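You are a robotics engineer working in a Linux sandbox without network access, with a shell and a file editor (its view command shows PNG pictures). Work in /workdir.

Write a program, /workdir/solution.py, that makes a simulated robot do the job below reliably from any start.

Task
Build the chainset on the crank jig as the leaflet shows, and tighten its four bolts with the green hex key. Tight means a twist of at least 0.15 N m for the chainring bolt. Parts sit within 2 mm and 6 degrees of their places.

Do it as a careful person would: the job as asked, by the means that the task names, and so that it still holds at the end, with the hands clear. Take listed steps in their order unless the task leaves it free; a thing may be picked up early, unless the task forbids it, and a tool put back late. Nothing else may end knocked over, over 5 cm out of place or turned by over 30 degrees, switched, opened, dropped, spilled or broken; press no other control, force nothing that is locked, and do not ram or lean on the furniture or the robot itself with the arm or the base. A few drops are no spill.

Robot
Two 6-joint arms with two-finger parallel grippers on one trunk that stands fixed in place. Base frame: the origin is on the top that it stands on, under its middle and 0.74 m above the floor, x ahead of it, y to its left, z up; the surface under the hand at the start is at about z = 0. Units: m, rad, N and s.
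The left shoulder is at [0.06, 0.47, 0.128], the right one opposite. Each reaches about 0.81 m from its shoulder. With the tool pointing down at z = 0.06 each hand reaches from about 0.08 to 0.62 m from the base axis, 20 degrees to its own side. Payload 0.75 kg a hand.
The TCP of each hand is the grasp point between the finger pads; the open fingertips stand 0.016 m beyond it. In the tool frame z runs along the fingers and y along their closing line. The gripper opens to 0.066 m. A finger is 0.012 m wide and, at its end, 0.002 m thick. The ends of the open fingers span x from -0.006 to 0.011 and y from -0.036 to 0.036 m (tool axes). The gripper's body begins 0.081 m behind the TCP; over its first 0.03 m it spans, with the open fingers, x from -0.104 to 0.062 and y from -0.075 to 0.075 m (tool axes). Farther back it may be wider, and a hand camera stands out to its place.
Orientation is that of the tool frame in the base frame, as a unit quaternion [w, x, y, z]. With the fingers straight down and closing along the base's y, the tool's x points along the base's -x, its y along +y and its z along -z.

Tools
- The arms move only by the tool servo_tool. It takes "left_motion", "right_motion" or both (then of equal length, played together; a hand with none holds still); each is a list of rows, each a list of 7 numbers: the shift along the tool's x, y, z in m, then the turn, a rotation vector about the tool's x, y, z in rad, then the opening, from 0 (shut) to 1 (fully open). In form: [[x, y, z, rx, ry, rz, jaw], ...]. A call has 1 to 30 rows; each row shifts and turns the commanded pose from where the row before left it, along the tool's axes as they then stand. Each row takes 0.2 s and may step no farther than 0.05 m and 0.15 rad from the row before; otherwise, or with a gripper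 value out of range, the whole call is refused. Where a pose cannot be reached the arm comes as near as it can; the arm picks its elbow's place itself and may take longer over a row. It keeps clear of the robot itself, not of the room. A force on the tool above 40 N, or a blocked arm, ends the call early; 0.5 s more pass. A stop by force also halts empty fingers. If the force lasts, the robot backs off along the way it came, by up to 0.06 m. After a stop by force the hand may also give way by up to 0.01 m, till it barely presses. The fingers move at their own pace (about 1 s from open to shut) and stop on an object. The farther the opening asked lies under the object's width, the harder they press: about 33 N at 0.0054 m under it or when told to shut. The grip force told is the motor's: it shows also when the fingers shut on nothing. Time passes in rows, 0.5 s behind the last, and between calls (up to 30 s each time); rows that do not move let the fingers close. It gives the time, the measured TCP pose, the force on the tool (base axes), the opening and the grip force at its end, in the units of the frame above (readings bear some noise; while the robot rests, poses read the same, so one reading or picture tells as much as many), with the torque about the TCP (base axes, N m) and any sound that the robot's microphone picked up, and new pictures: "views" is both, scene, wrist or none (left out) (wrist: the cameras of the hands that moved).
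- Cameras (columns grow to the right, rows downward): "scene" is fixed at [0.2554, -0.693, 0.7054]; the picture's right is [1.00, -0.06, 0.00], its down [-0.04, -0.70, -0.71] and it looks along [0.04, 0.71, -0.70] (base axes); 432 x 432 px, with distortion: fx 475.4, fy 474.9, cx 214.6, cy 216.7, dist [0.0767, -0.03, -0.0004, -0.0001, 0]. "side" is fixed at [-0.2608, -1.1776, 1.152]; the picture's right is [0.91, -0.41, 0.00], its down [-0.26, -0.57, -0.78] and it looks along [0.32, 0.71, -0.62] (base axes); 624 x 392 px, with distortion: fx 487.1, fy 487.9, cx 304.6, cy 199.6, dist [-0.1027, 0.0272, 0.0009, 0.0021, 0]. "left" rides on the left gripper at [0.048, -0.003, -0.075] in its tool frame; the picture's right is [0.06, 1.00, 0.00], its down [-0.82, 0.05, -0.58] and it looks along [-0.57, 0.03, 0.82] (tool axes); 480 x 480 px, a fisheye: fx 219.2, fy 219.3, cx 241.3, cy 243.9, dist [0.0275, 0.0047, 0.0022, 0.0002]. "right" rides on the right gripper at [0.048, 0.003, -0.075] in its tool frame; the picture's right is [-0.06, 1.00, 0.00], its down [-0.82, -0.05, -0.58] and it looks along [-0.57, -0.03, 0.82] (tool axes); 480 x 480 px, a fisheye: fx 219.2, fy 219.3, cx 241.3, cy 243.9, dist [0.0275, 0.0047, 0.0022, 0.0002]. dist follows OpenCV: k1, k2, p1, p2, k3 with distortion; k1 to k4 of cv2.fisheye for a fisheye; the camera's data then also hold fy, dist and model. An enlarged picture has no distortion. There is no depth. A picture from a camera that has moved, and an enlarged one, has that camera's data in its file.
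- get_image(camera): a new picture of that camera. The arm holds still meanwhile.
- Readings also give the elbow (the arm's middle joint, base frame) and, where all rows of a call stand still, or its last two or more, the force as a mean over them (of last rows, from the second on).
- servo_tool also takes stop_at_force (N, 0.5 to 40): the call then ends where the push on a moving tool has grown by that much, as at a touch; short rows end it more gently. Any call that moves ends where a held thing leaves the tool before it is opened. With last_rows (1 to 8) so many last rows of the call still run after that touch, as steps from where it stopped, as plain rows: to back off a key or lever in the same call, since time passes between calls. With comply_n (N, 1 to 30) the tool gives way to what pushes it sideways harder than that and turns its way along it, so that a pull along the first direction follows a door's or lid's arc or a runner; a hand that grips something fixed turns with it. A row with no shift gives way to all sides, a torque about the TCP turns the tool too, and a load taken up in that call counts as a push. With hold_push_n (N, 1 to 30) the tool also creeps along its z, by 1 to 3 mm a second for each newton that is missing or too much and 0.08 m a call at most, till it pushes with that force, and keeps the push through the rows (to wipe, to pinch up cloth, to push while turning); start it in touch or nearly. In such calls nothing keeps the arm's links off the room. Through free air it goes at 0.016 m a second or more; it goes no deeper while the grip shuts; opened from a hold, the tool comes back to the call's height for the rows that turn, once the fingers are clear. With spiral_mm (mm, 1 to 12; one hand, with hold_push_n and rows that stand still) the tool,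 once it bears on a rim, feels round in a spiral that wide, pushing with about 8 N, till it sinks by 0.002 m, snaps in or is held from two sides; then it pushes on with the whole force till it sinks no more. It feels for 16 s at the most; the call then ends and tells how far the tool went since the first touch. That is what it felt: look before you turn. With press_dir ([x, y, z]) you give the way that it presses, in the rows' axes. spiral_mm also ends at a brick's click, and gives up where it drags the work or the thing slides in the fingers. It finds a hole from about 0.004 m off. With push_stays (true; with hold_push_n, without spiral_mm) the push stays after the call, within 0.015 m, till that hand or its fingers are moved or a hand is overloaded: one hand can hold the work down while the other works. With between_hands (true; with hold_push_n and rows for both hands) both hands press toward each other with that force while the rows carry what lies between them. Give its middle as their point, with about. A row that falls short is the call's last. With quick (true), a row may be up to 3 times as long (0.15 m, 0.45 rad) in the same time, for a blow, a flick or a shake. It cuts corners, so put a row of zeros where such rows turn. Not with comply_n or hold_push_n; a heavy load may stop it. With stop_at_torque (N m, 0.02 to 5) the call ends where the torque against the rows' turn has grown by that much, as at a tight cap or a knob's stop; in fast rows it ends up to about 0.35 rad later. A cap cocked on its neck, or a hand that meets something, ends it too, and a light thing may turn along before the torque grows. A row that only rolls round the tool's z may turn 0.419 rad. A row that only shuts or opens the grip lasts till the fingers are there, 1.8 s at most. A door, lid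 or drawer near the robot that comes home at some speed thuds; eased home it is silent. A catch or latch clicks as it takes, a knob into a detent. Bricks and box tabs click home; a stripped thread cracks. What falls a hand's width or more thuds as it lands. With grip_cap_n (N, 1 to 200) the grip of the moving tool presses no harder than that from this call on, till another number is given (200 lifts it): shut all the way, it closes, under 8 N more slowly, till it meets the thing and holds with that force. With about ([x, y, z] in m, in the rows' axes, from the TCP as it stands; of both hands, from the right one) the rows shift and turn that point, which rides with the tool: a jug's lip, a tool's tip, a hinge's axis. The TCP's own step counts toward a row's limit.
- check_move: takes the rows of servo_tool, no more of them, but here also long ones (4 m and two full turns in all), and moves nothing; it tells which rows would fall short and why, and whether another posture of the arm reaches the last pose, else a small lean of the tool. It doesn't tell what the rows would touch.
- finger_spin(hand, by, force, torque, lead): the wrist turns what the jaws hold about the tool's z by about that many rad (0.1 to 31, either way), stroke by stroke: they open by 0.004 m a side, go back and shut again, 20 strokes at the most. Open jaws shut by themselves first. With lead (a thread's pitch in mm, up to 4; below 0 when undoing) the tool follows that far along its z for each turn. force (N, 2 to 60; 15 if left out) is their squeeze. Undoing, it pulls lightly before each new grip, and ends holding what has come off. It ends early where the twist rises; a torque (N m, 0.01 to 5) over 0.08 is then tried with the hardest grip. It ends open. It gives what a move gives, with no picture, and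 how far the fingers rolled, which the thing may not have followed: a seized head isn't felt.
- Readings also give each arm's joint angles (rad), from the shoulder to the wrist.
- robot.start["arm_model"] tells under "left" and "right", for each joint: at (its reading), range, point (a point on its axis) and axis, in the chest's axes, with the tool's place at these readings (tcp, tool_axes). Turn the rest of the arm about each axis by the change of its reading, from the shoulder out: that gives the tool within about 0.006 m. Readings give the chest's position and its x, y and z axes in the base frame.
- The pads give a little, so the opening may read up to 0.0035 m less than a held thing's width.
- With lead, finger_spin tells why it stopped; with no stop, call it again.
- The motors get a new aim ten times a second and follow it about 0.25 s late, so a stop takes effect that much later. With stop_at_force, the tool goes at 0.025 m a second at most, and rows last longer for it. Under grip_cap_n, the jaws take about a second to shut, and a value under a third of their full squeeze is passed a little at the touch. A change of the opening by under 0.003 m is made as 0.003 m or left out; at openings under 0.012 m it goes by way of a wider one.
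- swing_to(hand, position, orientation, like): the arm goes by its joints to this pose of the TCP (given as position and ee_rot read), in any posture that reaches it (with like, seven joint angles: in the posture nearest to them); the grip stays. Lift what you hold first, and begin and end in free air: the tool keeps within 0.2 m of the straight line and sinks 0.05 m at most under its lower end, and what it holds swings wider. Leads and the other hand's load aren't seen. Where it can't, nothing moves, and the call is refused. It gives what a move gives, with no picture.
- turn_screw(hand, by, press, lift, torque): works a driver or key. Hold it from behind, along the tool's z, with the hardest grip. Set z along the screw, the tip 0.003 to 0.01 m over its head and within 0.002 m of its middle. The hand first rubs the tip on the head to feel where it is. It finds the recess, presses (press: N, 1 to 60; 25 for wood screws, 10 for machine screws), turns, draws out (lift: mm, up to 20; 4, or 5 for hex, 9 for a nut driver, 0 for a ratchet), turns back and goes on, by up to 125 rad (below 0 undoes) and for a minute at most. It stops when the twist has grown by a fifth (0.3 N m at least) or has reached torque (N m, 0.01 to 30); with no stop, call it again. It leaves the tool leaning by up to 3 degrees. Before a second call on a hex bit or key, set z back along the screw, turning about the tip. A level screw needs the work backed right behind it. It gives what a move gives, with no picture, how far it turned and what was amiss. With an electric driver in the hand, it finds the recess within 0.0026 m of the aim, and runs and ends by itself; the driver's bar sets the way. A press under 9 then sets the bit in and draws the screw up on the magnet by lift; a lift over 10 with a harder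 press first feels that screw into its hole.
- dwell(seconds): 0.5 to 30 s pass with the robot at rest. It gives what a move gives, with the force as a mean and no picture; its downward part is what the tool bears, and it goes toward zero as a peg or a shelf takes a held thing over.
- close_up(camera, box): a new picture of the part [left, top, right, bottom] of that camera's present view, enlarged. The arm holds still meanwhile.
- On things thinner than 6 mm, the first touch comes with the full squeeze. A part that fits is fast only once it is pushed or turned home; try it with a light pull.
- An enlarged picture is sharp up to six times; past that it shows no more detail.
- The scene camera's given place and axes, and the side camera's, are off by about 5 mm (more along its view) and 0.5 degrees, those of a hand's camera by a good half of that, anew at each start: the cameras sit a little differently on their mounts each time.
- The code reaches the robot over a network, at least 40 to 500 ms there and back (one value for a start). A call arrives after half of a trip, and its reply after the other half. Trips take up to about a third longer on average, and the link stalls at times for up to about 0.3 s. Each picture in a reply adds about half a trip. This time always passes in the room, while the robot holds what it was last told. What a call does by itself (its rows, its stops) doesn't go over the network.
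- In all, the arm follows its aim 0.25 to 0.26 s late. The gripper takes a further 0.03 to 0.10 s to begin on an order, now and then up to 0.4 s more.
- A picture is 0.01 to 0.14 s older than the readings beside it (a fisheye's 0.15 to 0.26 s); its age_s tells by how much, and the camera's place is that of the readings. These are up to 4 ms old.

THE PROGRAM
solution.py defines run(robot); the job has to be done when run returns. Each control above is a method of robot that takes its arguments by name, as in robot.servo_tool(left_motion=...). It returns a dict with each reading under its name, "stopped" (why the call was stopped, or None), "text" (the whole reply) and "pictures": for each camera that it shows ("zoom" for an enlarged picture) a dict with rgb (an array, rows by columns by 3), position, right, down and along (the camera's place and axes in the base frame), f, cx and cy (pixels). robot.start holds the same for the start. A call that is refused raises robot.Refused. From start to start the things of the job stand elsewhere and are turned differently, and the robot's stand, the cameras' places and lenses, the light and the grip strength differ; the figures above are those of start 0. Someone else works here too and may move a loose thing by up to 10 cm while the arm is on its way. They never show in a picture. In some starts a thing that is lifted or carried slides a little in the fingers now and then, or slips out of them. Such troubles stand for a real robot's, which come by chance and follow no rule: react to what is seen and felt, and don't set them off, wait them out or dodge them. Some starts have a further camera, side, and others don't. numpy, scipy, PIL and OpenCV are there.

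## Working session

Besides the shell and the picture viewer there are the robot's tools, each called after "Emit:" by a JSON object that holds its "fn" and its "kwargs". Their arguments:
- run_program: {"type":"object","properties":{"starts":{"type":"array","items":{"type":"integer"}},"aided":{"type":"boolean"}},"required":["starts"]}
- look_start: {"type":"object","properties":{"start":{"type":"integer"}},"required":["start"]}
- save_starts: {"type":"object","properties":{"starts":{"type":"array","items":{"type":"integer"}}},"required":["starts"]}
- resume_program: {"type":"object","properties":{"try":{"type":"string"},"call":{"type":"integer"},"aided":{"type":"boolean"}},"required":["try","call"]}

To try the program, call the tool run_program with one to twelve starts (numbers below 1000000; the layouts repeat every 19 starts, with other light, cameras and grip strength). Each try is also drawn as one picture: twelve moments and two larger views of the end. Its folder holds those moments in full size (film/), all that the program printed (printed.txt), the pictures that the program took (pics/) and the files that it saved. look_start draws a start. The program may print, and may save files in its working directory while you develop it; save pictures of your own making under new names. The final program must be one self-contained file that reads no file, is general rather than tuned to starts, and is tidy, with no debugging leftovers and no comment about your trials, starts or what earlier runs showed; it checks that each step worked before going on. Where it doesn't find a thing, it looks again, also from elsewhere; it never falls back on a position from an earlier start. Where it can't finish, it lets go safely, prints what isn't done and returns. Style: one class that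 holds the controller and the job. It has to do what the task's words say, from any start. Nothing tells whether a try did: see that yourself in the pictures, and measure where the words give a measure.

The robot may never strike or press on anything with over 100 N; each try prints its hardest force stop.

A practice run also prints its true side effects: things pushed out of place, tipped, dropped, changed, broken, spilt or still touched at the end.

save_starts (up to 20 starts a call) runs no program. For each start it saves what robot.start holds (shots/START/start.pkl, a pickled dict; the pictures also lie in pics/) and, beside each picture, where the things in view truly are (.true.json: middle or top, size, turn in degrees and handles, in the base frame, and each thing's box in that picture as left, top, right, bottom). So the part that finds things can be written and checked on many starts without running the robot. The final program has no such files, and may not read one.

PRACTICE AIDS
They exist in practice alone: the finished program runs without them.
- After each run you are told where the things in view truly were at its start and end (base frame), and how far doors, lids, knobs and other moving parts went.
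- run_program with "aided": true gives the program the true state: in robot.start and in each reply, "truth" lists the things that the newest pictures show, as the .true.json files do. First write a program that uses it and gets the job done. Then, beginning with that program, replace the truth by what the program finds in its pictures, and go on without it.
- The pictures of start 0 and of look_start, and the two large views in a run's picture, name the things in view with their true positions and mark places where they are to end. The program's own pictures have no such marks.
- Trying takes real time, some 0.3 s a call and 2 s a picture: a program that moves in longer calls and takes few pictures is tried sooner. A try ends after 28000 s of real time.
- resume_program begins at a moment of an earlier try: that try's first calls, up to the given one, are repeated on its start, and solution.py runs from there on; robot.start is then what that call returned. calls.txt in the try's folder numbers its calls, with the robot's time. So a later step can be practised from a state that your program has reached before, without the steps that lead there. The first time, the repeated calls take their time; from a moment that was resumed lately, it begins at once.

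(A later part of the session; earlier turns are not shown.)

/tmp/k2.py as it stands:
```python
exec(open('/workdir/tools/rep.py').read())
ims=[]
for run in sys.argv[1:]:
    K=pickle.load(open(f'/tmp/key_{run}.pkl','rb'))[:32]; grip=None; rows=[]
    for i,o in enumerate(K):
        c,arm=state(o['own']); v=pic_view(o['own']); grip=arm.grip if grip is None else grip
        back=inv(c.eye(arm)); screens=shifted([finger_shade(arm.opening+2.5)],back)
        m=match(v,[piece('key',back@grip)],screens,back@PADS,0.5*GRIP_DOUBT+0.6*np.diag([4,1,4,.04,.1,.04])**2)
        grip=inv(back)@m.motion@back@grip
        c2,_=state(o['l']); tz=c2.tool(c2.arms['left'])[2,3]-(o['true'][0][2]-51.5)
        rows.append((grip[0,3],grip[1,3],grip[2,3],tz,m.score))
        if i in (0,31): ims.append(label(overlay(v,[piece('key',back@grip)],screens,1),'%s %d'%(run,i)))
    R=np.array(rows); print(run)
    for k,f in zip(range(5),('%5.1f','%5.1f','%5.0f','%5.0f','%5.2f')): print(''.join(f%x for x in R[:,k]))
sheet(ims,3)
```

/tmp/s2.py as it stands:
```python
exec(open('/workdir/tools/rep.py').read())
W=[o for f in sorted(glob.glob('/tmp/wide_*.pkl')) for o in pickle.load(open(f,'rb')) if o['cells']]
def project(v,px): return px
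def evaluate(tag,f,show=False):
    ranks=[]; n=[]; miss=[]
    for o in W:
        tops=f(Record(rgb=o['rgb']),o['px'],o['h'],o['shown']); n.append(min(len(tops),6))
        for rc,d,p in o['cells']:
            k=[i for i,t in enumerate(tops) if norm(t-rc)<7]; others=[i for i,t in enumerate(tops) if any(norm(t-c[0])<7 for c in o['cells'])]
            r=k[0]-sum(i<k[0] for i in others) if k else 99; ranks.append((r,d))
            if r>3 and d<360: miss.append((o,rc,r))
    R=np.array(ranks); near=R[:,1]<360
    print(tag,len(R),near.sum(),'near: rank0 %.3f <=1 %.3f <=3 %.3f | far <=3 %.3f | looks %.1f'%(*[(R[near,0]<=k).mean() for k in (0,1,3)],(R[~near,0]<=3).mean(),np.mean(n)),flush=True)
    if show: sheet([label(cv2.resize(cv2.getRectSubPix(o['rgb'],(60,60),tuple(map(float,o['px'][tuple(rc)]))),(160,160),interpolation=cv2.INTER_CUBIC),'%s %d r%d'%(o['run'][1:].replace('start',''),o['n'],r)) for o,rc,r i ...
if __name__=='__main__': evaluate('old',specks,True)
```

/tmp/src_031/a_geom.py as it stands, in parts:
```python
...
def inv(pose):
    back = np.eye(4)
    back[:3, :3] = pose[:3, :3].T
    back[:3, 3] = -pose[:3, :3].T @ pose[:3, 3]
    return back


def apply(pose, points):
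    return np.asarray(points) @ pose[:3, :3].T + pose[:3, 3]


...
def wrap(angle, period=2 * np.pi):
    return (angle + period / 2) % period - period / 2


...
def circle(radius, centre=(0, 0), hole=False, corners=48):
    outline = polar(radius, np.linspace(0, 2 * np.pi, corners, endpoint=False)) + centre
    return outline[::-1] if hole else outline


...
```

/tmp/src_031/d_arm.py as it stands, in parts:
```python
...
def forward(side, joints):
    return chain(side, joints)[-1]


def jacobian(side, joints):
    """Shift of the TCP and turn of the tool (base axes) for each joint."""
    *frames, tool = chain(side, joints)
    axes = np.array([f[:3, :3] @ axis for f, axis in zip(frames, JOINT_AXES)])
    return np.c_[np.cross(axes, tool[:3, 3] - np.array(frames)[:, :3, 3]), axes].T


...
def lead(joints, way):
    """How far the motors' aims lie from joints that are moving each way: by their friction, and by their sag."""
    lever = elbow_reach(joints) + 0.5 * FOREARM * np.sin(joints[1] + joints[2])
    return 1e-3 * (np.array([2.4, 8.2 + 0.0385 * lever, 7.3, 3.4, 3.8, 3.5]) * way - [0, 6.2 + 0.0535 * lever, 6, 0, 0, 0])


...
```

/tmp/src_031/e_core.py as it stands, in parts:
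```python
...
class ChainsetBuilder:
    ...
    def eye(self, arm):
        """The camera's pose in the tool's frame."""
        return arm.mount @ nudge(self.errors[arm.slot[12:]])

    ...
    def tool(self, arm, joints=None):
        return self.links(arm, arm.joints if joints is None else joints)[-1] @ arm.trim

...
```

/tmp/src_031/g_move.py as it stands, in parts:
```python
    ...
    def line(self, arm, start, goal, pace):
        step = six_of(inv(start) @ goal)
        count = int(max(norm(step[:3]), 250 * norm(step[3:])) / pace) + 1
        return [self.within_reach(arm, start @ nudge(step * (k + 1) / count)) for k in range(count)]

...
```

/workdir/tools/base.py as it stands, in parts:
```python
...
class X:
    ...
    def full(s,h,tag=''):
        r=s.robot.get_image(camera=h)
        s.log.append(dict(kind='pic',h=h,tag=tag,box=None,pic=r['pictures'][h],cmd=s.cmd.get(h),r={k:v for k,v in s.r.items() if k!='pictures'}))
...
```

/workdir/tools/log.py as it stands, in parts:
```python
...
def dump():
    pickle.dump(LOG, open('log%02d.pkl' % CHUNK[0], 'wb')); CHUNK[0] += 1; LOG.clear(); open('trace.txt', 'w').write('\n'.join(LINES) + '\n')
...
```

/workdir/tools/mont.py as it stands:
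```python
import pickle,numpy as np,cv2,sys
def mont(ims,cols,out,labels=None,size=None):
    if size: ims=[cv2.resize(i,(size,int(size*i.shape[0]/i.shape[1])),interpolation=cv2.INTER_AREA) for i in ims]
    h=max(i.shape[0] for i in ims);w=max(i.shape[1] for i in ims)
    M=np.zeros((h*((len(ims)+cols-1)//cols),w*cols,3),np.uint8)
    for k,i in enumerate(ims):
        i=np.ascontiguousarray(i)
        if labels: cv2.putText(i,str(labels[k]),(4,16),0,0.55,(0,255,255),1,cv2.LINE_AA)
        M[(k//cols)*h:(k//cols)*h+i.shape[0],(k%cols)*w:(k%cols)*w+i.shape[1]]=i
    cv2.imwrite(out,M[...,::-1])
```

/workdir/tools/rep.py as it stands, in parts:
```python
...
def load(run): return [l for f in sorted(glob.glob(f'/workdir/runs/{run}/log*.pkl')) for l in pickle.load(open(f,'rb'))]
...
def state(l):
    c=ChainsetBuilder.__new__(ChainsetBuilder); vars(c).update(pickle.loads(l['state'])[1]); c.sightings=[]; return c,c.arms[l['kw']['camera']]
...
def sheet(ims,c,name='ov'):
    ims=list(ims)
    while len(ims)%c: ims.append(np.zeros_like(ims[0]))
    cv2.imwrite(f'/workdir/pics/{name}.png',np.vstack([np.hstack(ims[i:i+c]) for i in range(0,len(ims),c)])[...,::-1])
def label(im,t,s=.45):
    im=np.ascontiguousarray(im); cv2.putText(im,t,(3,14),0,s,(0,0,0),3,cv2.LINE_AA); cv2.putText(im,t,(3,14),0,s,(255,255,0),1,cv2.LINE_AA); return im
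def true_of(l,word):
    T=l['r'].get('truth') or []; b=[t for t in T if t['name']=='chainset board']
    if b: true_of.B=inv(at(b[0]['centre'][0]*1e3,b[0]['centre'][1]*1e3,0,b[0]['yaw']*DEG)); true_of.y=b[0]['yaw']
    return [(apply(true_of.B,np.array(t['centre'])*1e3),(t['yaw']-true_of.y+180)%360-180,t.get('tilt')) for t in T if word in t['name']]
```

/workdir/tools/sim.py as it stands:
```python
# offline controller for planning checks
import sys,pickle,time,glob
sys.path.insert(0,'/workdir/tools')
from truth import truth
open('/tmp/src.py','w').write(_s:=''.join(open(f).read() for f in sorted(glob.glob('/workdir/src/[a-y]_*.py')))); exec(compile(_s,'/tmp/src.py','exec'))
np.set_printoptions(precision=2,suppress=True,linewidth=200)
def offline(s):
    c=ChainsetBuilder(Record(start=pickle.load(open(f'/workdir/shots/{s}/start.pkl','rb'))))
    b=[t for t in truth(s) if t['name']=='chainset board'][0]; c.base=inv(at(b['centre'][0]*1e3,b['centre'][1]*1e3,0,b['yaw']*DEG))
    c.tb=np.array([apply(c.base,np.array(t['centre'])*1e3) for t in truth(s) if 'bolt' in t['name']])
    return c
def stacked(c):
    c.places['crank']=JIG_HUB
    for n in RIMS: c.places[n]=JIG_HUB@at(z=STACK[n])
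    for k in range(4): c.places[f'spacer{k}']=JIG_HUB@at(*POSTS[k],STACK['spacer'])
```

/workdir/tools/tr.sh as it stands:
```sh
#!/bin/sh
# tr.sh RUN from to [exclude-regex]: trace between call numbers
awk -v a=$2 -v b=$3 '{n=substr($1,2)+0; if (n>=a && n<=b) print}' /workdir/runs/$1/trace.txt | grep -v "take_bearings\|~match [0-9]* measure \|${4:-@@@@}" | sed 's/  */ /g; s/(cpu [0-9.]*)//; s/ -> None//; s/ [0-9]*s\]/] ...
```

```bash
cd /workdir && cat tools/tt.py; tools/tr.sh 031_start39 712 750 'measure \|match.*take_bear' | cut -c1-150
```

```text
# tt.py RUN word from to: true places (board frame) when they change
exec(open('/workdir/tools/rep.py').read())
L=load(sys.argv[1]); seen=set()
for l in L:
    if l['kind']=='close_up':
        T=true_of(l,sys.argv[2])
        if int(sys.argv[3])<=l['n']<=int(sys.argv[4]):
            new=['(%.0f %.0f %.0f y%.0f t%s)'%(*p,y,t) for p,y,t in T]; out=[x for x in new if x not in seen]; seen|=set(new)
            if out: print(l['n'],*out)
[712] twist -0.04 torque 0.00 roll -2.46 <-3.7 -45.9 179.1 y-17 t178.9>
[713] twist -0.04 torque -0.03 roll -2.50 <-3.7 -45.9 179.1 y-14 t178.9>
[714] twist -0.04 torque 0.03 roll -2.55 <-3.8 -45.9 179.1 y-12 t178.9>
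[715] twist -0.05 torque -0.01 roll -2.59 <-4.0 -45.4 178.9 y-9 t178.9>
[716] twist 0.06 torque -0.02 roll -2.54 <-3.9 -44.4 178.4 y-12 t178.9>
[720] >tighten bolt0
[722] travel left <-11.5 -48.9 203.3 y170 t180.0> 
[722] stand_by right True [142.71 -85.8 121.74]
[723] check_height right bolt0 -> (0.01 0.01) 
[725] ~match 725 measure_handle key score 0.63 n 57 strain 0.75 [-0.22 -0.24 0.26 -0.03 -0.42 1.38]
[726] ~match 726 measure_grip key score 0.85 n 146 strain 2.88 [ 3.57 0.63 2.29 -0.77 1.56 -2.28]
[726] ~match 726 measure_grip key score 0.84 n 146 strain 2.11 [ 5.02 1.16 1.95 -0.11 -0. -2.81]
[726] grip right key [ 0.19 2.29 98.3 126.22 -127.32 2.28]
[726] check_load left <-8.1 -48.1 80.2 y0 t0.0> -> <-10.1 -43.8 108.2 y-99 t1.8> 
[728] ~match 728 measure_handle key score 0.64 n 53 strain 1.23 [-0.81 0.22 1.13 -0.3 4.44 1.09]
[729] ~match 729 measure_grip key score 0.90 n 143 strain 1.40 [-1.35 -0.56 -0.28 -0.79 -1.28 -0.43]
[729] ~match 729 measure_grip key score 0.89 n 143 strain 1.04 [-1.32 -0.72 0.17 -1.32 -1.49 -1.2 ]
[729] grip right key [ -2.53 1.33 98.16 -126.49 127.77 -3. ]
[729] check_load left <-8.1 -48.1 80.2 y0 t0.0> -> <-1.4 -43.2 108.4 y-13 t2.3> 
[731] ~match 731 measure_handle key score 0.75 n 61 strain 1.08 [-0.03 0.73 0.68 1.07 0.71 0.81]
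[732] ~match 732 measure_grip key score 0.83 n 141 strain 1.41 [-0.01 0.63 -1.32 0.52 -0.18 0.59]
[732] ~match 732 measure_grip key score 0.83 n 141 strain 0.84 [-0.06 0.64 -1.43 0.5 -0.03 0.79]
[732] grip right key [ -2.46 1.23 97.64 -126.5 127.54 -2.56]
[732] check_load left <-8.1 -48.1 80.2 y0 t0.0> -> <-2.8 -45.5 104.9 y67 t0.4> 
[734] ~match 734 measure_handle key score 0.77 n 67 strain 0.84 [0.06 0.32 1.4 0.95 1. 0.67]
[735] ~match 735 measure_grip key score 0.86 n 143 strain 1.17 [ 0.43 0.42 -0.55 0.3 -0.6 0.95]
[735] ~match 735 measure_grip key score 0.86 n 145 strain 1.03 [ 1.5 0.62 -0.28 0.42 -1.49 1.45]
[735] grip right key [ -2.62 1.29 97.86 -126.53 127.35 -2.58]
[735] check_load left <-8.1 -48.1 80.2 y0 t0.0> -> <-4.4 -46.8 89.3 y67 t0.8> 
[735] >thread left <-8.1 -48.1 80.2 y67 t1.7> 1.50 0.60
[740] settle left False 5 [2.82 0.7 4.73]
[742] sink left 2 [5.7 2.99 3.66] F (-2.70 8.40 -2.30)
[744] ~match 744 measure_handle key score 0.74 n 70 strain 1.24 [ 0.28 -0.07 -0.26 2.3 1.88 0.34]
[745] ~match 745 measure_grip key score 0.85 n 148 strain 2.51 [ 0.6 0.06 -0. 2.54 0.84 0.72]
[745] ~match 745 measure_grip key score 0.86 n 149 strain 1.39 [1.27 0.18 0.2 2.63 0.23 0.97]
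[745] grip right key [ -0.7 -2.32 97.89 -126.15 126.18 1.06]
[745] check_load left <-8.1 -48.1 80.2 y67 t1.7> True -> <0.9 -43.2 81.3 y66 t2.7> 
[745] =thread False
[746] twist -0.04 torque 0.01 roll -2.39 <-2.2 -45.6 178.9 y-21 t178.7>
[747] twist -0.04 torque 0.02 roll -2.43 <-2.2 -44.8 179.4 y-19 t178.7>
[748] twist -0.04 torque 0.02 roll -2.48 <-2.2 -44.8 179.4 y-16 t178.7>
[749] twist -0.04 torque 0.00 roll -2.52 <-2.2 -44.7 179.4 y-14 t178.6>
[750] twist -0.04 torque 0.02 roll -2.56 <-1.9 -45.0 180.4 y-11 t178.6>
```

```bash
cd /workdir; export OMP_NUM_THREADS=1; cat tools/sv.py; python3 tools/sv.py 031_start39 640 745 | cut -c1-170; ls /tmp/src_031 /tmp/k2.py /tmp/s2.py | head -3
```

```text
# sv.py RUN [from to]: servo replies that fell short (or all in a range)
exec(open('/workdir/tools/rep.py').read())
L=load(sys.argv[1]); rng=list(map(int,sys.argv[2:])); k=0
for l in L:
    if l['kind']=='servo_tool' and (rng[0]<=l['n']<=rng[1] if rng else (l['r']['stopped'] or 'out of reach' in l['r']['text'])):
        r=l['r']; t=r['text']; h='left' if 'left joints allow' in t else 'right'; k+=1
        print(l['n'],l['by'][:44],[x[:260] for x in t.split('\n') if 'out of reach' in x or x.startswith('stopped')],h,r[h+'_contact_force'],read_joints(r,h),r[h+'_position'])
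        if k>=3 and not rng: break
641 play<steer<steer<settle<thread<tighten [] left [0.6, -2.0, 0.6] [-1.11  0.69  0.67  0.04  1.76 -2.35] [0.3034, -0.0067, 0.183]
642 play<steer<steer<settle<thread<tighten [] left [-2.2, 7.2, -3.3] [-1.11  0.7   0.67  0.04  1.76 -2.36] [0.3043, -0.0064, 0.1799]
643 play<steer<steer<settle<thread<tighten [] left [3.9, -7.0, 2.1] [-1.11  0.7   0.67  0.04  1.76 -2.35] [0.3034, -0.007, 0.1802]
644 play<steer<steer<sink<thread<tighten [] left [0.5, -1.5, 2.2] [-1.11  0.7   0.68  0.04  1.75 -2.35] [0.3033, -0.0071, 0.1773]
645 play<steer<steer<sink<thread<tighten [] left [0.4, 0.2, 1.3] [-1.11  0.7   0.68  0.04  1.75 -2.35] [0.3034, -0.0068, 0.1769]
646 play<steer<steer<thread<tighten<persist [] left [-4.2, 6.8, -2.3] [-1.11  0.67  0.73  0.04  1.72 -2.34] [0.3029, -0.0052, 0.1754]
647 play<steer<steer<thread<tighten<persist [] left [-4.1, 5.8, -2.1] [-1.11  0.67  0.73  0.04  1.72 -2.34] [0.303, -0.0051, 0.1754]
650 play<steer<steer<sink<tighten<persist [] left [1.6, -2.2, 5.2] [-1.11  0.67  0.74  0.04  1.71 -2.35] [0.3033, -0.005, 0.1732]
651 play<twist<tighten<persist<persist<build [] left [-0.2, 1.2, 2.3] [-1.11  0.68  0.73  0.04  1.72 -2.05] [0.303, -0.0051, 0.1727]
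652 play<twist<tighten<persist<persist<build [] left [0.1, -0.3, 7.5] [-1.11  0.67  0.74  0.04  1.71 -1.75] [0.3032, -0.0049, 0.1725]
653 play<twist<tighten<persist<persist<build [] left [3.6, -6.2, 12.6] [-1.11  0.67  0.75  0.04  1.71 -1.45] [0.3031, -0.0045, 0.1723]
654 play<twist<tighten<persist<persist<build [] left [4.5, -6.1, 11.7] [-1.11  0.67  0.75  0.04  1.7  -1.15] [0.3029, -0.0042, 0.1722]
655 play<twist<tighten<persist<persist<build [] left [3.2, -3.4, 9.9] [-1.11  0.67  0.75  0.04  1.71 -0.85] [0.303, -0.0038, 0.1721]
656 play<twist<tighten<persist<persist<build [] left [2.1, -3.1, 8.5] [-1.11  0.66  0.76  0.04  1.7  -0.55] [0.3028, -0.0031, 0.172]
657 play<twist<tighten<persist<persist<build [] left [3.7, -6.1, 12.4] [-1.11  0.66  0.76  0.04  1.7  -0.24] [0.3032, -0.0026, 0.1719]
658 play<twist<tighten<persist<persist<build [] left [0.6, -1.2, 7.2] [-1.11  0.66  0.77  0.04  1.69  0.06] [0.3036, -0.0019, 0.1719]
659 play<twist<tighten<persist<persist<build [] left [-0.2, -2.1, 5.5] [-1.11  0.66  0.77  0.04  1.69  0.36] [0.3039, -0.0015, 0.1718]
660 play<twist<tighten<persist<persist<build [] left [-2.8, 5.1, -1.3] [-1.11  0.66  0.77  0.04  1.7   0.66] [0.304, -0.0014, 0.1721]
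661 play<twist<tighten<persist<persist<build [] left [1.5, -2.6, 5.4] [-1.11  0.66  0.77  0.04  1.7   0.96] [0.3044, -0.0013, 0.172]
662 play<twist<tighten<persist<persist<build [] left [-4.4, 5.2, -2.4] [-1.11  0.66  0.76  0.04  1.7   1.26] [0.3047, -0.0016, 0.1721]
663 play<twist<tighten<persist<persist<build [] left [-0.7, 0.4, 2.2] [-1.11  0.66  0.76  0.04  1.7   1.56] [0.3053, -0.0018, 0.1719]
664 play<twist<tighten<persist<persist<build [] left [-2.8, 4.1, 0.6] [-1.11  0.67  0.75  0.04  1.7   1.86] [0.3066, -0.0026, 0.1717]
665 play<twist<tighten<persist<persist<build [] left [-3.0, 7.4, -1.9] [-1.1   0.67  0.75  0.04  1.71  2.16] [0.3062, -0.003, 0.1719]
666 play<twist<tighten<persist<persist<build [] left [-3.5, 7.0, -2.6] [-1.11  0.67  0.74  0.04  1.71  2.46] [0.306, -0.0033, 0.1717]
667 play<twist<tighten<persist<persist<build [] left [-4.0, 7.1, -2.7] [-1.11  0.68  0.73  0.04  1.72  2.76] [0.3061, -0.0036, 0.1719]
668 play<twist<draw_key<tighten<persist<persist [] left [-0.4, -0.9, 2.2] [-1.11  0.68  0.73  0.04  1.72  2.72] [0.3062, -0.0037, 0.1719]
669 play<twist<draw_key<tighten<persist<persist [] left [-2.6, 2.7, 2.4] [-1.1   0.68  0.73  0.04  1.71  2.68] [0.3075, -0.0037, 0.1713]
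670 play<twist<draw_key<tighten<persist<persist [] left [-4.0, 5.0, -2.4] [-1.1   0.68  0.73  0.04  1.72  2.64] [0.3067, -0.0037, 0.1716]
671 play<twist<draw_key<tighten<persist<persist [] left [3.3, -5.6, 10.4] [-1.1   0.68  0.73  0.04  1.71  2.59] [0.3073, -0.0036, 0.1713]
672 play<twist<draw_key<tighten<persist<persist [] left [3.8, -5.7, 12.4] [-1.1   0.68  0.73  0.04  1.71  2.56] [0.3074, -0.0035, 0.1712]
673 play<twist<draw_key<tighten<persist<persist [] left [3.5, -5.7, 11.8] [-1.1   0.68  0.73  0.04  1.72  2.51] [0.3075, -0.0038, 0.1712]
674 play<twist<draw_key<tighten<persist<persist [] left [-2.9, 5.0, -1.0] [-1.11  0.69  0.72  0.04  1.73  2.56] [0.3062, -0.0041, 0.1716]
676 play<steer<steer<slide<draw_key<tighten [] left [-3.6, 8.3, -3.4] [-1.11  0.71  0.64  0.04  1.78  2.57] [0.3069, -0.0055, 0.1816]
678 play<steer<steer<slide<draw_key<tighten [] left [-4.8, 7.9, -3.3] [-1.11  0.75  0.53  0.04  1.86  2.57] [0.307, -0.0064, 0.1953]
679 play<steer<steer<travel<tighten<persist [] left [2.1, -4.9, -0.3] [-1.1   0.71  0.57  0.04  1.85  0.56] [0.3051, -0.0016, 0.2037]
681 play<steer<steer<slide<tighten<persist [] left [5.3, -8.9, 1.6] [-1.11  0.71  0.58  0.04  1.84  0.56] [0.3047, -0.0013, 0.2032]
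684 play<steer<steer<slide<tighten<persist [] left [-0.5, 1.7, -0.7] [-1.11  0.73  0.52  0.04  1.86 -0.94] [0.3031, -0.0076, 0.2047]
687 play<steer<steer<slide<tighten<persist [] left [4.5, -8.6, 3.4] [-1.11  0.73  0.54  0.04  1.84 -2.34] [0.3058, -0.0087, 0.2007]
690 play<steer<steer<slide<tighten<persist [] left [4.8, -8.8, 2.0] [-1.11  0.68  0.67  0.04  1.74 -2.35] [0.3047, -0.008, 0.1871]
693 play<steer<steer<settle<thread<tighten [] left [1.1, -0.8, 1.5] [-1.11  0.69  0.68  0.04  1.75 -2.34] [0.3041, -0.0072, 0.1841]
694 play<steer<steer<settle<thread<tighten [] left [0.3, -0.7, 0.4] [-1.11  0.69  0.68  0.04  1.75 -2.35] [0.304, -0.0069, 0.1834]
695 play<steer<steer<settle<thread<tighten [] left [-1.7, 3.9, -1.1] [-1.11  0.69  0.68  0.04  1.75 -2.33] [0.3039, -0.007, 0.1798]
696 play<steer<steer<settle<thread<tighten [] left [4.8, -7.7, 1.5] [-1.11  0.68  0.69  0.04  1.75 -2.34] [0.3035, -0.0052, 0.1834]
697 play<steer<steer<settle<thread<tighten [] left [3.2, -6.1, 2.0] [-1.11  0.68  0.71  0.04  1.72 -2.35] [0.3043, -0.0064, 0.1792]
698 play<steer<steer<sink<thread<tighten [] left [-2.7, 5.1, -0.9] [-1.11  0.69  0.7   0.03  1.72 -2.35] [0.3048, -0.0081, 0.1766]
699 play<steer<steer<sink<thread<tighten [] left [-2.5, 4.5, -0.3] [-1.11  0.69  0.7   0.04  1.72 -2.35] [0.3052, -0.0087, 0.1766]
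700 play<steer<steer<thread<tighten<persist [] left [-3.7, 6.3, -3.3] [-1.11  0.67  0.74  0.04  1.7  -2.34] [0.3047, -0.0059, 0.1772]
701 play<steer<steer<thread<tighten<persist [] left [-3.7, 8.0, -3.4] [-1.11  0.67  0.73  0.04  1.7  -2.34] [0.3057, -0.0064, 0.1773]
704 play<steer<steer<thread<tighten<persist [] left [-4.7, 7.6, -3.7] [-1.11  0.68  0.72  0.03  1.71 -2.34] [0.3051, -0.0074, 0.1768]
707 play<steer<steer<thread<tighten<persist [] left [-3.2, 7.2, -2.9] [-1.11  0.68  0.72  0.03  1.71 -2.34] [0.3048, -0.0077, 0.1767]
710 play<twist<draw_key<tighten<persist<persist [] left [-3.4, 4.9, -2.2] [-1.11  0.68  0.72  0.03  1.71 -2.38] [0.3055, -0.0076, 0.1773]
711 play<twist<draw_key<tighten<persist<persist [] left [-2.4, 5.1, -2.3] [-1.11  0.68  0.72  0.03  1.71 -2.42] [0.3055, -0.0076, 0.1773]
712 play<twist<draw_key<tighten<persist<persist [] left [-3.0, 6.2, -3.1] [-1.11  0.68  0.72  0.03  1.71 -2.46] [0.3058, -0.0073, 0.1776]
713 play<twist<draw_key<tighten<persist<persist [] left [-2.8, 5.0, -2.9] [-1.11  0.68  0.72  0.03  1.71 -2.5 ] [0.3058, -0.0073, 0.1776]
714 play<twist<draw_key<tighten<persist<persist [] left [-3.7, 5.1, -2.0] [-1.11  0.68  0.72  0.03  1.71 -2.55] [0.3058, -0.0073, 0.1776]
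715 play<twist<draw_key<tighten<persist<persist [] left [-3.3, 6.3, -2.1] [-1.1   0.68  0.72  0.03  1.71 -2.59] [0.3063, -0.0071, 0.1774]
716 play<twist<draw_key<tighten<persist<persist [] left [0.4, -1.4, 1.5] [-1.1   0.68  0.72  0.03  1.71 -2.54] [0.3073, -0.007, 0.1769]
718 play<steer<steer<slide<draw_key<tighten [] left [-4.1, 8.0, -3.4] [-1.1   0.7   0.63  0.03  1.76 -2.54] [0.3082, -0.01, 0.1899]
720 play<steer<steer<slide<draw_key<tighten [] left [-2.9, 7.0, -4.1] [-1.1   0.73  0.52  0.03  1.83 -2.54] [0.3081, -0.0104, 0.2043]
721 play<steer<steer<travel<tighten<persist [] left [1.3, -3.8, -0.1] [-1.11  0.71  0.57  0.03  1.84  0.18] [0.3038, -0.0035, 0.2051]
722 play<steer<steer<travel<tighten<persist [] left [5.3, -9.1, 2.9] [-1.11  0.7   0.58  0.04  1.84  0.56] [0.3036, -0.0021, 0.2048]
724 play<steer<steer<slide<tighten<persist [] left [3.1, -9.1, 1.4] [-1.11  0.7   0.59  0.04  1.83  0.56] [0.305, -0.0015, 0.2052]
727 play<steer<steer<slide<tighten<persist [] left [-3.0, 4.8, -2.1] [-1.11  0.74  0.5   0.04  1.86 -0.94] [0.305, -0.0098, 0.2055]
730 play<steer<steer<slide<tighten<persist [] left [1.5, -3.3, -1.3] [-1.11  0.72  0.56  0.04  1.82 -2.35] [0.3055, -0.0094, 0.2015]
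733 play<steer<steer<slide<tighten<persist [] left [5.2, -9.7, 1.7] [-1.11  0.69  0.67  0.04  1.74 -2.35] [0.3048, -0.0082, 0.1857]
736 play<steer<steer<settle<thread<tighten [] left [-1.5, 2.3, -1.1] [-1.11  0.68  0.69  0.04  1.74 -2.35] [0.305, -0.007, 0.1816]
737 play<steer<steer<settle<thread<tighten [] left [4.9, -9.6, 2.7] [-1.11  0.67  0.7   0.04  1.73 -2.34] [0.3041, -0.0065, 0.1839]
738 play<steer<steer<settle<thread<tighten [] left [-0.2, -2.8, 2.1] [-1.11  0.67  0.72  0.04  1.71 -2.34] [0.3045, -0.0066, 0.1791]
739 play<steer<steer<settle<thread<tighten [] left [3.4, -6.5, 0.5] [-1.11  0.67  0.72  0.03  1.71 -2.35] [0.304, -0.0068, 0.1812]
740 play<steer<steer<settle<thread<tighten [] left [3.2, -7.0, 1.4] [-1.11  0.67  0.72  0.03  1.71 -2.35] [0.304, -0.0068, 0.1814]
741 play<steer<steer<sink<thread<tighten [] left [-4.2, 8.0, -2.0] [-1.11  0.68  0.72  0.03  1.71 -2.34] [0.3055, -0.009, 0.1765]
742 play<steer<steer<sink<thread<tighten [] left [-2.7, 8.4, -2.3] [-1.11  0.68  0.71  0.04  1.7  -2.34] [0.3069, -0.0116, 0.1758]
743 play<steer<steer<thread<tighten<persist [] left [-1.2, 1.9, -0.9] [-1.11  0.67  0.72  0.04  1.7  -2.35] [0.3053, -0.0091, 0.1777]
/tmp/k2.py
/tmp/s2.py
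```

```bash
cd /workdir && export OMP_NUM_THREADS=1; cat > tools/st.py <<'EOF'
# st.py RUN from to: joint tracking (mrad): asked, miss, droop
exec(open('/workdir/tools/rep.py').read())
L=load(sys.argv[1]); a,b=map(int,sys.argv[2:4]); f=lambda v:' '.join('%4.0f'%x for x in np.clip(v*1e3,-999,999)[:5])
for l in L:
    if a<=l['n']<=b:
        if l['kind']=='steer': print(l['n'],l['side'][0],l['by'][:6].ljust(6),'ask',f(l['goal']-l['q0']),'| miss',f(l['q']-l['goal']),'| droop',f(l['droop']),'| lag',f(l['lag'])[5:15])
        if l['kind']=='close_up' and l['kw']['camera']=='right':
            c,_=state(l); A=c.arms['left']
            if A.held=='key': print('   true',[(p.round(0),t) for p,y,t in true_of(l,'key')],'est',apply(c.tool(A)@A.grip,(0,0,51.5)).round(1))
    elif l['kind']=='close_up': true_of(l,'key')
EOF
python3 tools/st.py 031_start39 679 745
```

```text
679 l travel ask    1  -51   67   -4  -26 | miss    1   14  -27    2   15 | droop    7  -23   33   -7  -14 | lag   -0   -1 
   true [(array([ -8., -46., 159.]), 1)] est [ -8.4 -46.9 158. ]
681 l slide  ask   -1  -16   33   -2  -19 | miss    0   12  -24    2   15 | droop    7  -27   40   -7  -19 | lag    1    1 
   true [(array([ -8., -47., 158.]), 2)] est [ -8.8 -46.5 157.5]
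684 l slide  ask   -9   24  -37    3   13 | miss    1    4  -20   -1    6 | droop    7  -32   40   -8  -24 | lag    0   -1 
   true [(array([ -5., -48., 159.]), 2)] est [ -5.2 -48.7 157.7]
687 l slide  ask    3   -4   40   -0  -24 | miss    0    3  -23    1    3 | droop    7  -33   40   -8  -26 | lag    1    1 
   true [(array([ -3., -46., 156.]), 1)] est [ -3.3 -45.3 155. ]
690 l slide  ask   -1  -42  142   -1  -86 | miss   -0   -7   -4   -1  -10 | droop    7  -34   40   -8  -27 | lag   -0    1 
   true [(array([ -3., -47., 142.]), 0)] est [ -3.5 -46.5 141.6]
693 l settle ask    0    3   16    0    0 | miss   -0   -1  -10   -1    1 | droop    7  -31   40   -8  -23 | lag    0    2 
694 l settle ask    1    2    8    0    0 | miss   -1   -2   -6    0    0 | droop    7  -31   40   -8  -23 | lag    0    3 
695 l settle ask    0    2    6    0    0 | miss   -0    4   -5   -0    2 | droop    7  -30   40   -8  -23 | lag   -0    3 
696 l settle ask    1   -3    3    0    0 | miss   -0   -9    7    0   -2 | droop    7  -32   40   -8  -23 | lag   -1    3 
697 l settle ask    0    0   10    0  -10 | miss    1   -2    9   -0  -11 | droop    7  -29   38   -8  -23 | lag   -1    2 
698 l sink   ask    0   13    0    0    0 | miss    1   -5   -6   -3   -2 | droop    7  -29   35   -8  -20 | lag   -1    2 
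699 l sink   ask    0    8    0    0    0 | miss    0   -5   -5    0    1 | droop    7  -29   35   -8  -20 | lag   -1    2 
701 l thread ask   -2  -13   38    4  -16 | miss    2   -6   -6    3   -4 | droop    7  -29   35   -8  -20 | lag   -1    2 
   true [(array([ -5., -46., 132.]), 1)] est [ -5.3 -45.6 131.5]
704 l thread ask   -1    6    5   -5    4 | miss    3    1  -16   -5    2 | droop    7  -29   35   -8  -20 | lag   -1    2 
   true [(array([ -4., -47., 132.]), 1)] est [ -4.3 -46.8 131.8]
707 l thread ask   -2   -1   16    3   -3 | miss    2    1  -16   -7    2 | droop    7  -29   35   -8  -20 | lag   -1    2 
   true [(array([ -3., -47., 132.]), 0)] est [ -4.1 -46.6 131.7]
   true [(array([ -3., -45., 132.]), 0)] est [ -4.6 -44.7 131.7]
718 l slide  ask   -0   13  -57   -0   43 | miss   -0   13  -35   -1   12 | droop    7  -29   35   -8  -20 | lag   -1    2 
   true [(array([ -0., -44., 145.]), 0)] est [ -1.4 -43.7 144.7]
720 l slide  ask    0   13  -55    1   52 | miss   -0   16  -48   -1   18 | droop    7  -29   35   -8  -20 | lag   -1    2 
722 l travel ask   -2  -44   88    7  -12 | miss   -2   13  -33    1   16 | droop    7  -29   35   -8  -20 | lag    0    4 
   true [(array([ -9., -48., 160.]), 2)] est [ -8.2 -48.2 159.6]
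724 l slide  ask    2  -13   33   -1  -16 | miss    1    7  -24    1    8 | droop    8  -33   40   -8  -25 | lag    1    5 
   true [(array([ -8., -46., 160.]), 2)] est [ -9.  -45.7 159.8]
727 l slide  ask   -8   35  -44    5   17 | miss   -1   13  -47    1   13 | droop    7  -35   40   -9  -28 | lag   -0    3 
   true [(array([ -1., -45., 160.]), 2)] est [ -2.6 -46.9 159.3]
730 l slide  ask    3  -21   74   -4  -32 | miss    1   -6  -11   -3  -11 | droop    7  -40   40   -9  -33 | lag   -1    4 
   true [(array([ -2., -46., 156.]), 0)] est [ -2.4 -45.4 155.6]
733 l slide  ask   -2  -29  121    2  -68 | miss    2   -1  -12   -4   -4 | droop    7  -38   40   -8  -29 | lag   -1    5 
   true [(array([ -3., -47., 141.]), 0)] est [ -3.5 -46.6 140.5]
736 l settle ask    0    2   16    1    0 | miss    1   -5    4    0   -9 | droop    7  -38   40   -6  -27 | lag   -1    5 
737 l settle ask   -1   -2    9    0    0 | miss    0   -9    3   -0   -7 | droop    7  -36   39   -7  -27 | lag   -1    4 
738 l settle ask    0    3    7    0    0 | miss    1   -6   14   -1  -18 | droop    7  -33   38   -7  -27 | lag   -1    3 
739 l settle ask    0   -8   10    0    0 | miss   -1    4  -10   -0   -1 | droop    7  -31   33   -7  -27 | lag   -0    4 
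740 l settle ask    0   -4   11    2    0 | miss   -0    4  -12   -2    0 | droop    7  -32   36   -7  -27 | lag   -0    5 
741 l sink   ask    0   17    0    0    0 | miss    1   -4   -8    0   -4 | droop    7  -34   40   -6  -27 | lag   -0    5 
742 l sink   ask    0    8    0    0    0 | miss   -0   -4   -4    2  -10 | droop    7  -34   40   -6  -27 | lag   -0    5 
743 l thread ask   -2   -9   28    3    9 | miss   -0   -0  -19    1   -4 | droop    7  -34   40   -6  -27 | lag   -0    5 
   true [(array([ -0., -45., 133.]), 3)] est [ -1.9 -46.1 132.8]
```

```bash
cd /workdir && export OMP_NUM_THREADS=1; python3 tools/st.py 031_start39 606 680 | grep -v true | grep ' l ' | cut -c1-140; python3 - <<'EOF'
exec(open('/workdir/tools/rep.py').read())
import collections,re
L=load('031_start39')
print([l['r']['text'] for l in L if l['kind']=='servo_tool' and l['n']==727][0])
c=collections.Counter(re.sub(r'-?[\d.]+','#',x)[:120] for l in L if l['kind']=='servo_tool' for x in l['r']['text'].split('\n'))
for k,v in c.most_common():
    if v<1000: print(v,k)
EOF
```

```text
609 l travel ask -492  174 -289    0  118 | miss   -3   -1   11    1   -3 | droop    9   -5   10   -4   -4 | lag    1   -3 
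610 l slide  ask -126  219 -289   -1   63 | miss   -1    3   -1    0    3 | droop   10   -5    6   -4   -3 | lag    0   -3 
612 l slide  ask    3   -8   84   -9  -81 | miss    3   -2   -1   -5   -5 | droop   10   -6    6   -4   -5 | lag    0   -3 
614 l slide  ask   -0    4   22   -2  -15 | miss   -1    2   -7    2   -1 | droop    9   -5    7   -3   -3 | lag   -0   -2 
615 l settle ask    0  -24   39   -1  -30 | miss   -5    5   -2    0   -1 | droop    9   -6    9   -4   -3 | lag    0   -2 
616 l settle ask    5   -4    0    0    3 | miss   -3    1    0   -1   -1 | droop    9   -7   10   -4   -2 | lag    1   -2 
617 l settle ask    3    0    0    0    1 | miss    1   -1    1    0    2 | droop   10   -8   10   -4   -2 | lag    1   -2 
618 l sink   ask    0   22    0    0    0 | miss    1    0    0    1   -0 | droop   10   -8   10   -4   -3 | lag    1   -2 
626 l travel ask -235  408 -683   21  264 | miss    2   15  -20    7    8 | droop   10   -8   10   -4   -3 | lag   -1   -4 
629 l slide  ask   -2  -16   23   -7  -10 | miss    1    7  -18    1    7 | droop    9  -13   17   -6   -5 | lag   -0   -2 
632 l slide  ask   -2   49  -72    7   35 | miss    1   17  -30    0   20 | droop    9  -15   23   -6   -8 | lag   -2   -4 
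635 l slide  ask   -1  -36   78   -6  -48 | miss    0   -0   -3   -2   -4 | droop    8  -21   30   -6  -15 | lag   -2   -4 
638 l slide  ask   -2  -27   97    2  -65 | miss    2    2   -6   -1    0 | droop    8  -21   31   -6  -13 | lag   -2   -3 
641 l settle ask   -1    2    4    0    0 | miss   -0   -3   -0   -0   -0 | droop    7  -22   33   -5  -14 | lag   -2   -3 
642 l settle ask    0    3    0    1    0 | miss   -0    3   -0    4    0 | droop    7  -21   33   -5  -14 | lag   -2   -3 
643 l settle ask   -2   -3    0    0    0 | miss    0    2    0    0   -0 | droop    7  -22   33   -7  -14 | lag   -2   -3 
644 l sink   ask    0   13    0    0    0 | miss    0  -13   10   -2   -7 | droop    7  -23   33   -7  -14 | lag   -2   -3 
645 l sink   ask    0    7    0    0    0 | miss    0   -7    1    0    0 | droop    7  -23   33   -7  -14 | lag   -2   -3 
647 l thread ask    0  -19   46   -0  -35 | miss    1   -4    1    0    3 | droop    7  -23   33   -7  -14 | lag   -2   -3 
650 l sink   ask    0    8    0    0    0 | miss    1   -8    7    0   -6 | droop    7  -23   33   -7  -14 | lag   -2   -3 
676 l slide  ask   -0   13  -56    0   43 | miss   -0   14  -28    1   16 | droop    7  -23   33   -7  -14 | lag   -2   -3 
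678 l slide  ask    0   11  -61   -1   48 | miss   -0   23  -48    1   25 | droop    7  -23   33   -7  -14 | lag   -2   -3 
679 l travel ask    1  -51   67   -4  -26 | miss    1   14  -27    2   15 | droop    7  -23   33   -7  -14 | lag   -0   -1 
clock: 1668.6
left_position: [0.305, -0.0098, 0.2055]
left_ee_rot: [0.028, 0.078, 0.997, -0.006]
left_contact_force: [-3.0, 4.8, -2.1]
left_moment: [-0.06, 0.02, -0.01]
left_opening: 0.015
left_grip_force: 27.0
left_joint angles: [1.114, 0.744, 0.0, 0.499, -0.044, 1.859, 0.944]
left_elbow: [0.169, 0.248, 0.3078]
right_position: [0.2242, -0.1048, 0.1333]
right_ee_rot: [-0.39, 0.549, 0.658, 0.336]
right_contact_force: [1.7, -0.6, 1.5]
right_moment: [-0.01, 0.02, 0.12]
right_opening: 0.0299
right_grip_force: 0.0
right_joint angles: [0.778, -0.028, 0.0, 2.34, 1.569, 0.806, 0.97]
right_elbow: [0.096, -0.4338, 0.43]
left joints allow a turn about the tool's z of: [4.014, -2.094]
chest position: [0.0, 0.0, 0.1279]
chest axes: [[1.0, 0.0, 0.0], [0.0, 1.0, 0.0], [0.0, 0.0, 1.0]]
200 right joints allow a turn about the tool's z of: [#, #]
183 left_mean force: [#, #, #]
183 right_mean force: [#, #, #]
```

```bash
cd /workdir && export OMP_NUM_THREADS=1; cat > /tmp/t1.py <<'EOF'
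exec(open('/workdir/tools/rep.py').read())
S={}
for d in sorted(glob.glob('/workdir/runs/031_*')+glob.glob('/workdir/runs/029_*')):
    r=d.split('/')[-1]; L=load(r); S[r]=[l for l in L if l['kind']=='steer' and l['aim'] is not None]
    resets=[l['n'] for l in L if l['kind']=='servo_tool' and (l['r']['stopped'] or 'out of reach' in l['r']['text'])]
    for l in S[r]: l['resets']=resets
pickle.dump(S,open('/tmp/steers.pkl','wb'))
EOF
python3 /tmp/t1.py; cat > /tmp/t2.py <<'EOF'
exec(open('/workdir/tools/rep.py').read())
S=pickle.load(open('/tmp/steers.pkl','rb'))
ims=[]
for r in [r for r in S if r.startswith('031')]:
    im=np.full((260,330,3),255,np.uint8)
    for y in (-50,0,50): cv2.line(im,(0,130-y),(330,130-y),(200,200,200))
    for x in (.5,1,1.5): cv2.line(im,(int((x-.3)*200),0),(int((x-.3)*200),260),(200,200,200))
    for l in S[r]:
        if l['free']:
            col=(0,0,255) if l['side']=='right' else (255,0,0) if l['held']=='key' else (0,160,0)
            cv2.circle(im,(int((l['q'][2]-.3)*200),int(130-1e3*(l['q'][2]-l['aim'][2]))),1,col,-1)
    ims.append(label(im,r))
sheet(ims,4)
EOF
python3 /tmp/t2.py
```

```text
(no output)
```

View /workdir/pics/ov.png

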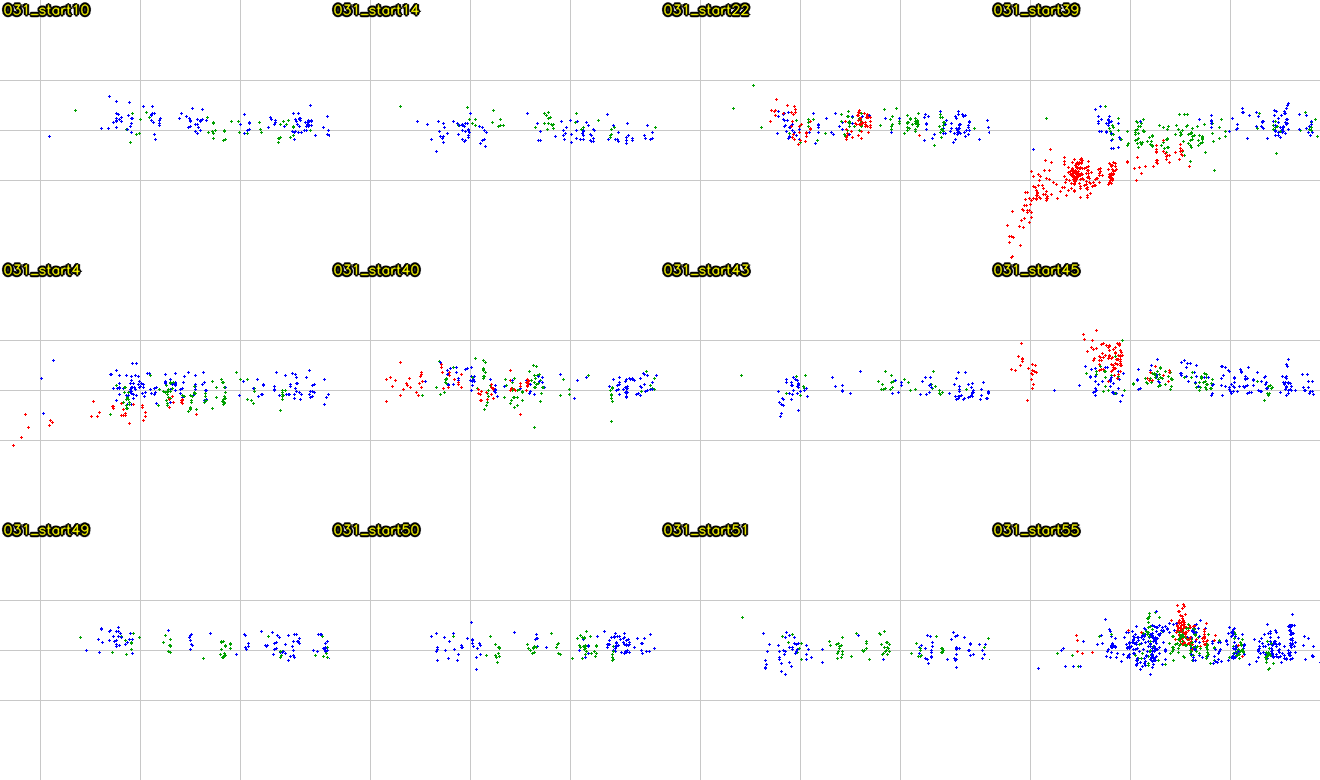

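```bash
cd /workdir && export OMP_NUM_THREADS=1; cat > /tmp/t3.py <<'EOF'
exec(open('/workdir/tools/rep.py').read())
S=pickle.load(open('/tmp/steers.pkl','rb'))
def prep(r,side):
    out=[]
    for l in S[r]:
        if l['side']!=side: continue
        g=l['goal']; sag=lead(g,np.zeros(6)); fr=lead(g,np.ones(6))-sag
        way=np.clip(np.rint((l['aim']-g-l['droop']-sag)/(fr+l['lag'])),-1,1)
        J=jacobian(side,g); p=forward(side,g)
        out.append(Record(n=l['n'],way=way,res=wrap(l['aim']-lead(g,way)-l['q']),J=J,p=p,free=l['free'],by=l['by'],held=l['held'],q=l['q'],epoch=sum(x<=l['n'] for x in l['resets']),g=g))
    return out
def Hs(o):
    Ji=np.linalg.inv(o.J); A=np.eye(6); A[:3,3:]=-np.cross(o.p[:3,3]-(280,0,100),np.eye(3)).T
    R=o.p[:3,:3]; return Ji@A, Ji@block_diag(R,R)
if __name__=='__main__':
  for r in ('031_start39','031_start45','031_start4','031_start22','031_start55'):
    O=[o for o in prep(r,'left') if o.free]
    print(r,S[r][0]['resets'])
    for k in range(0,min(len(O),330),30):
        B=O[k:k+30]; E=np.array([o.J@o.res for o in B])
        print('  ',B[0].n,B[-1].n,'cart',(np.median(E,0)*[1,1,1,1e3,1e3,1e3]).round(1),'at',np.median([o.p[:3,3] for o in B],0).round())
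EOF
python3 /tmp/t3.py
```

```text
031_start39 []
   3 105 cart [ 0.2 -0.5  0.5 -1.8 -0.5 -0. ] at [346. 116.  53.]
   106 323 cart [ 0.7  0.5 -0.7 -1.1  2.2  0.6] at [227.   6.  87.]
   330 483 cart [ 0.1  1.8  0.  -1.3  3.5 -0.5] at [282.  -1.  92.]
   484 610 cart [ 0.4  2.8 -0.  -1.8  3.6 -0.7] at [302.  52.  92.]
   612 736 cart [ 0.5  4.1  1.5 -5.5  3.8  1.9] at [304.  -6. 197.]
   737 844 cart [ 0.3  4.7  2.4 -9.9  0.4  2.7] at [304.  -3. 182.]
   845 943 cart [-0.5  4.1  0.6 -8.2  1.   1.6] at [305.   3. 198.]
   951 1051 cart [-0.5  3.5  0.7 -8.   2.  -0.8] at [303.  -3. 182.]
   1069 1159 cart [-0.4  3.5  0.6 -9.8  1.8 -2.2] at [303.  -3. 182.]
   1177 1267 cart [  0.2   2.3  -0.7 -11.4   1.6  -3.4] at [304.  -3. 182.]
   1288 1434 cart [ 0.7  2.  -3.7 -7.3  3.   1.4] at [249.  47. 190.]
031_start45 []
   3 266 cart [ 0.2 -0.7  0.1 -0.5 -0.4 -0. ] at [352. 289.  85.]
   268 541 cart [ 0.2 -1.  -1.2 -0.3  1.8  0.1] at [297.  30.  97.]
   542 683 cart [ 0.4 -0.9 -0.6 -1.1  1.1 -0.2] at [348.  76. 180.]
   684 864 cart [ 0.4 -2.2 -0.5 -2.   0.2  3.6] at [337.  29. 194.]
   865 981 cart [-0.5 -3.6 -1.3 -0.5  3.8  4.4] at [350.  84. 200.]
   984 1156 cart [-0.6 -5.7 -1.4 -0.8  4.2  3.6] at [350.  77. 195.]
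   1159 1264 cart [-0.6 -5.8 -0.9 -0.7  3.4  8.4] at [348.  73. 183.]
031_start4 [55]
   3 314 cart [  0.1   2.3   2.7   0.9 -12.2   2.3] at [323. 208.  88.]
   331 534 cart [  0.7   1.8   1.9   1.5 -13.9   2.5] at [309.   3.  99.]
   536 683 cart [  0.9   1.8   1.4   0.4 -12.    1.4] at [257.  29.  98.]
   697 805 cart [  0.3   2.7   2.1  -1.4 -14.3   1.8] at [263.  58. 201.]
   806 937 cart [ -0.6   2.9   2.   -1.3 -14.4   6.4] at [314.  54. 200.]
031_start22 []
   3 235 cart [ 0.4 -0.4  0.2  0.2  0.2 -0.2] at [320.  90.  78.]
   236 395 cart [ 0.5 -0.4 -0.1 -0.6  0.2 -1.8] at [224.  -1. 102.]
   397 576 cart [ 0.1 -0.5 -0.1 -0.4 -0.4 -2.6] at [169.  46. 101.]
   583 727 cart [ 1.  -0.6  1.2 -2.7  1.3 -0.2] at [226.  23. 206.]
   730 882 cart [ 1.7 -2.1 -0.  -4.7 -2.2 -1.9] at [163.  46. 208.]
   920 1088 cart [ 0.5 -1.9 -3.2 -4.1 -0.9  0.9] at [170.  -3. 208.]
   1091 1131 cart [ 1.1 -2.6 -4.4 -3.9 -1.5  2.6] at [254. 116. 207.]
031_start55 [310]
   3 240 cart [ 0.4  0.1  0.3 -1.4 -1.4  0.5] at [312. 227.  86.]
   345 755 cart [ -1.5   1.2   5.2  -3.  -16.4   5.1] at [318.  21. 112.]
   757 909 cart [ -0.9   1.1   4.3  -0.9 -12.9   4.5] at [270.  79.  96.]
   910 1219 cart [ -0.5   0.9   5.9  -3.  -15.4   5.5] at [323.  75. 120.]
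   1222 1353 cart [ -2.4  -0.4   6.   -2.7 -15.9   4.8] at [271.  81. 202.]
   1356 1478 cart [ -2.9  -1.6   6.    1.2 -16.    4.9] at [277.  82. 202.]
   1483 1569 cart [ -3.3  -2.5   7.   -1.3 -15.5   4.2] at [380. 149. 200.]
   1570 1670 cart [ -4.5  -1.8   7.    0.5 -13.9   6.6] at [380. 149. 205.]
   1671 1787 cart [ -4.4  -2.2   7.1   1.2 -14.2   7.8] at [327. 102. 201.]
   1789 1880 cart [ -5.2  -2.8   8.7   0.4 -13.7   6.6] at [380. 148. 204.]
   1887 1918 cart [ -4.3  -3.1   9.2   0.1 -15.    7.7] at [328.  87. 196.]
```

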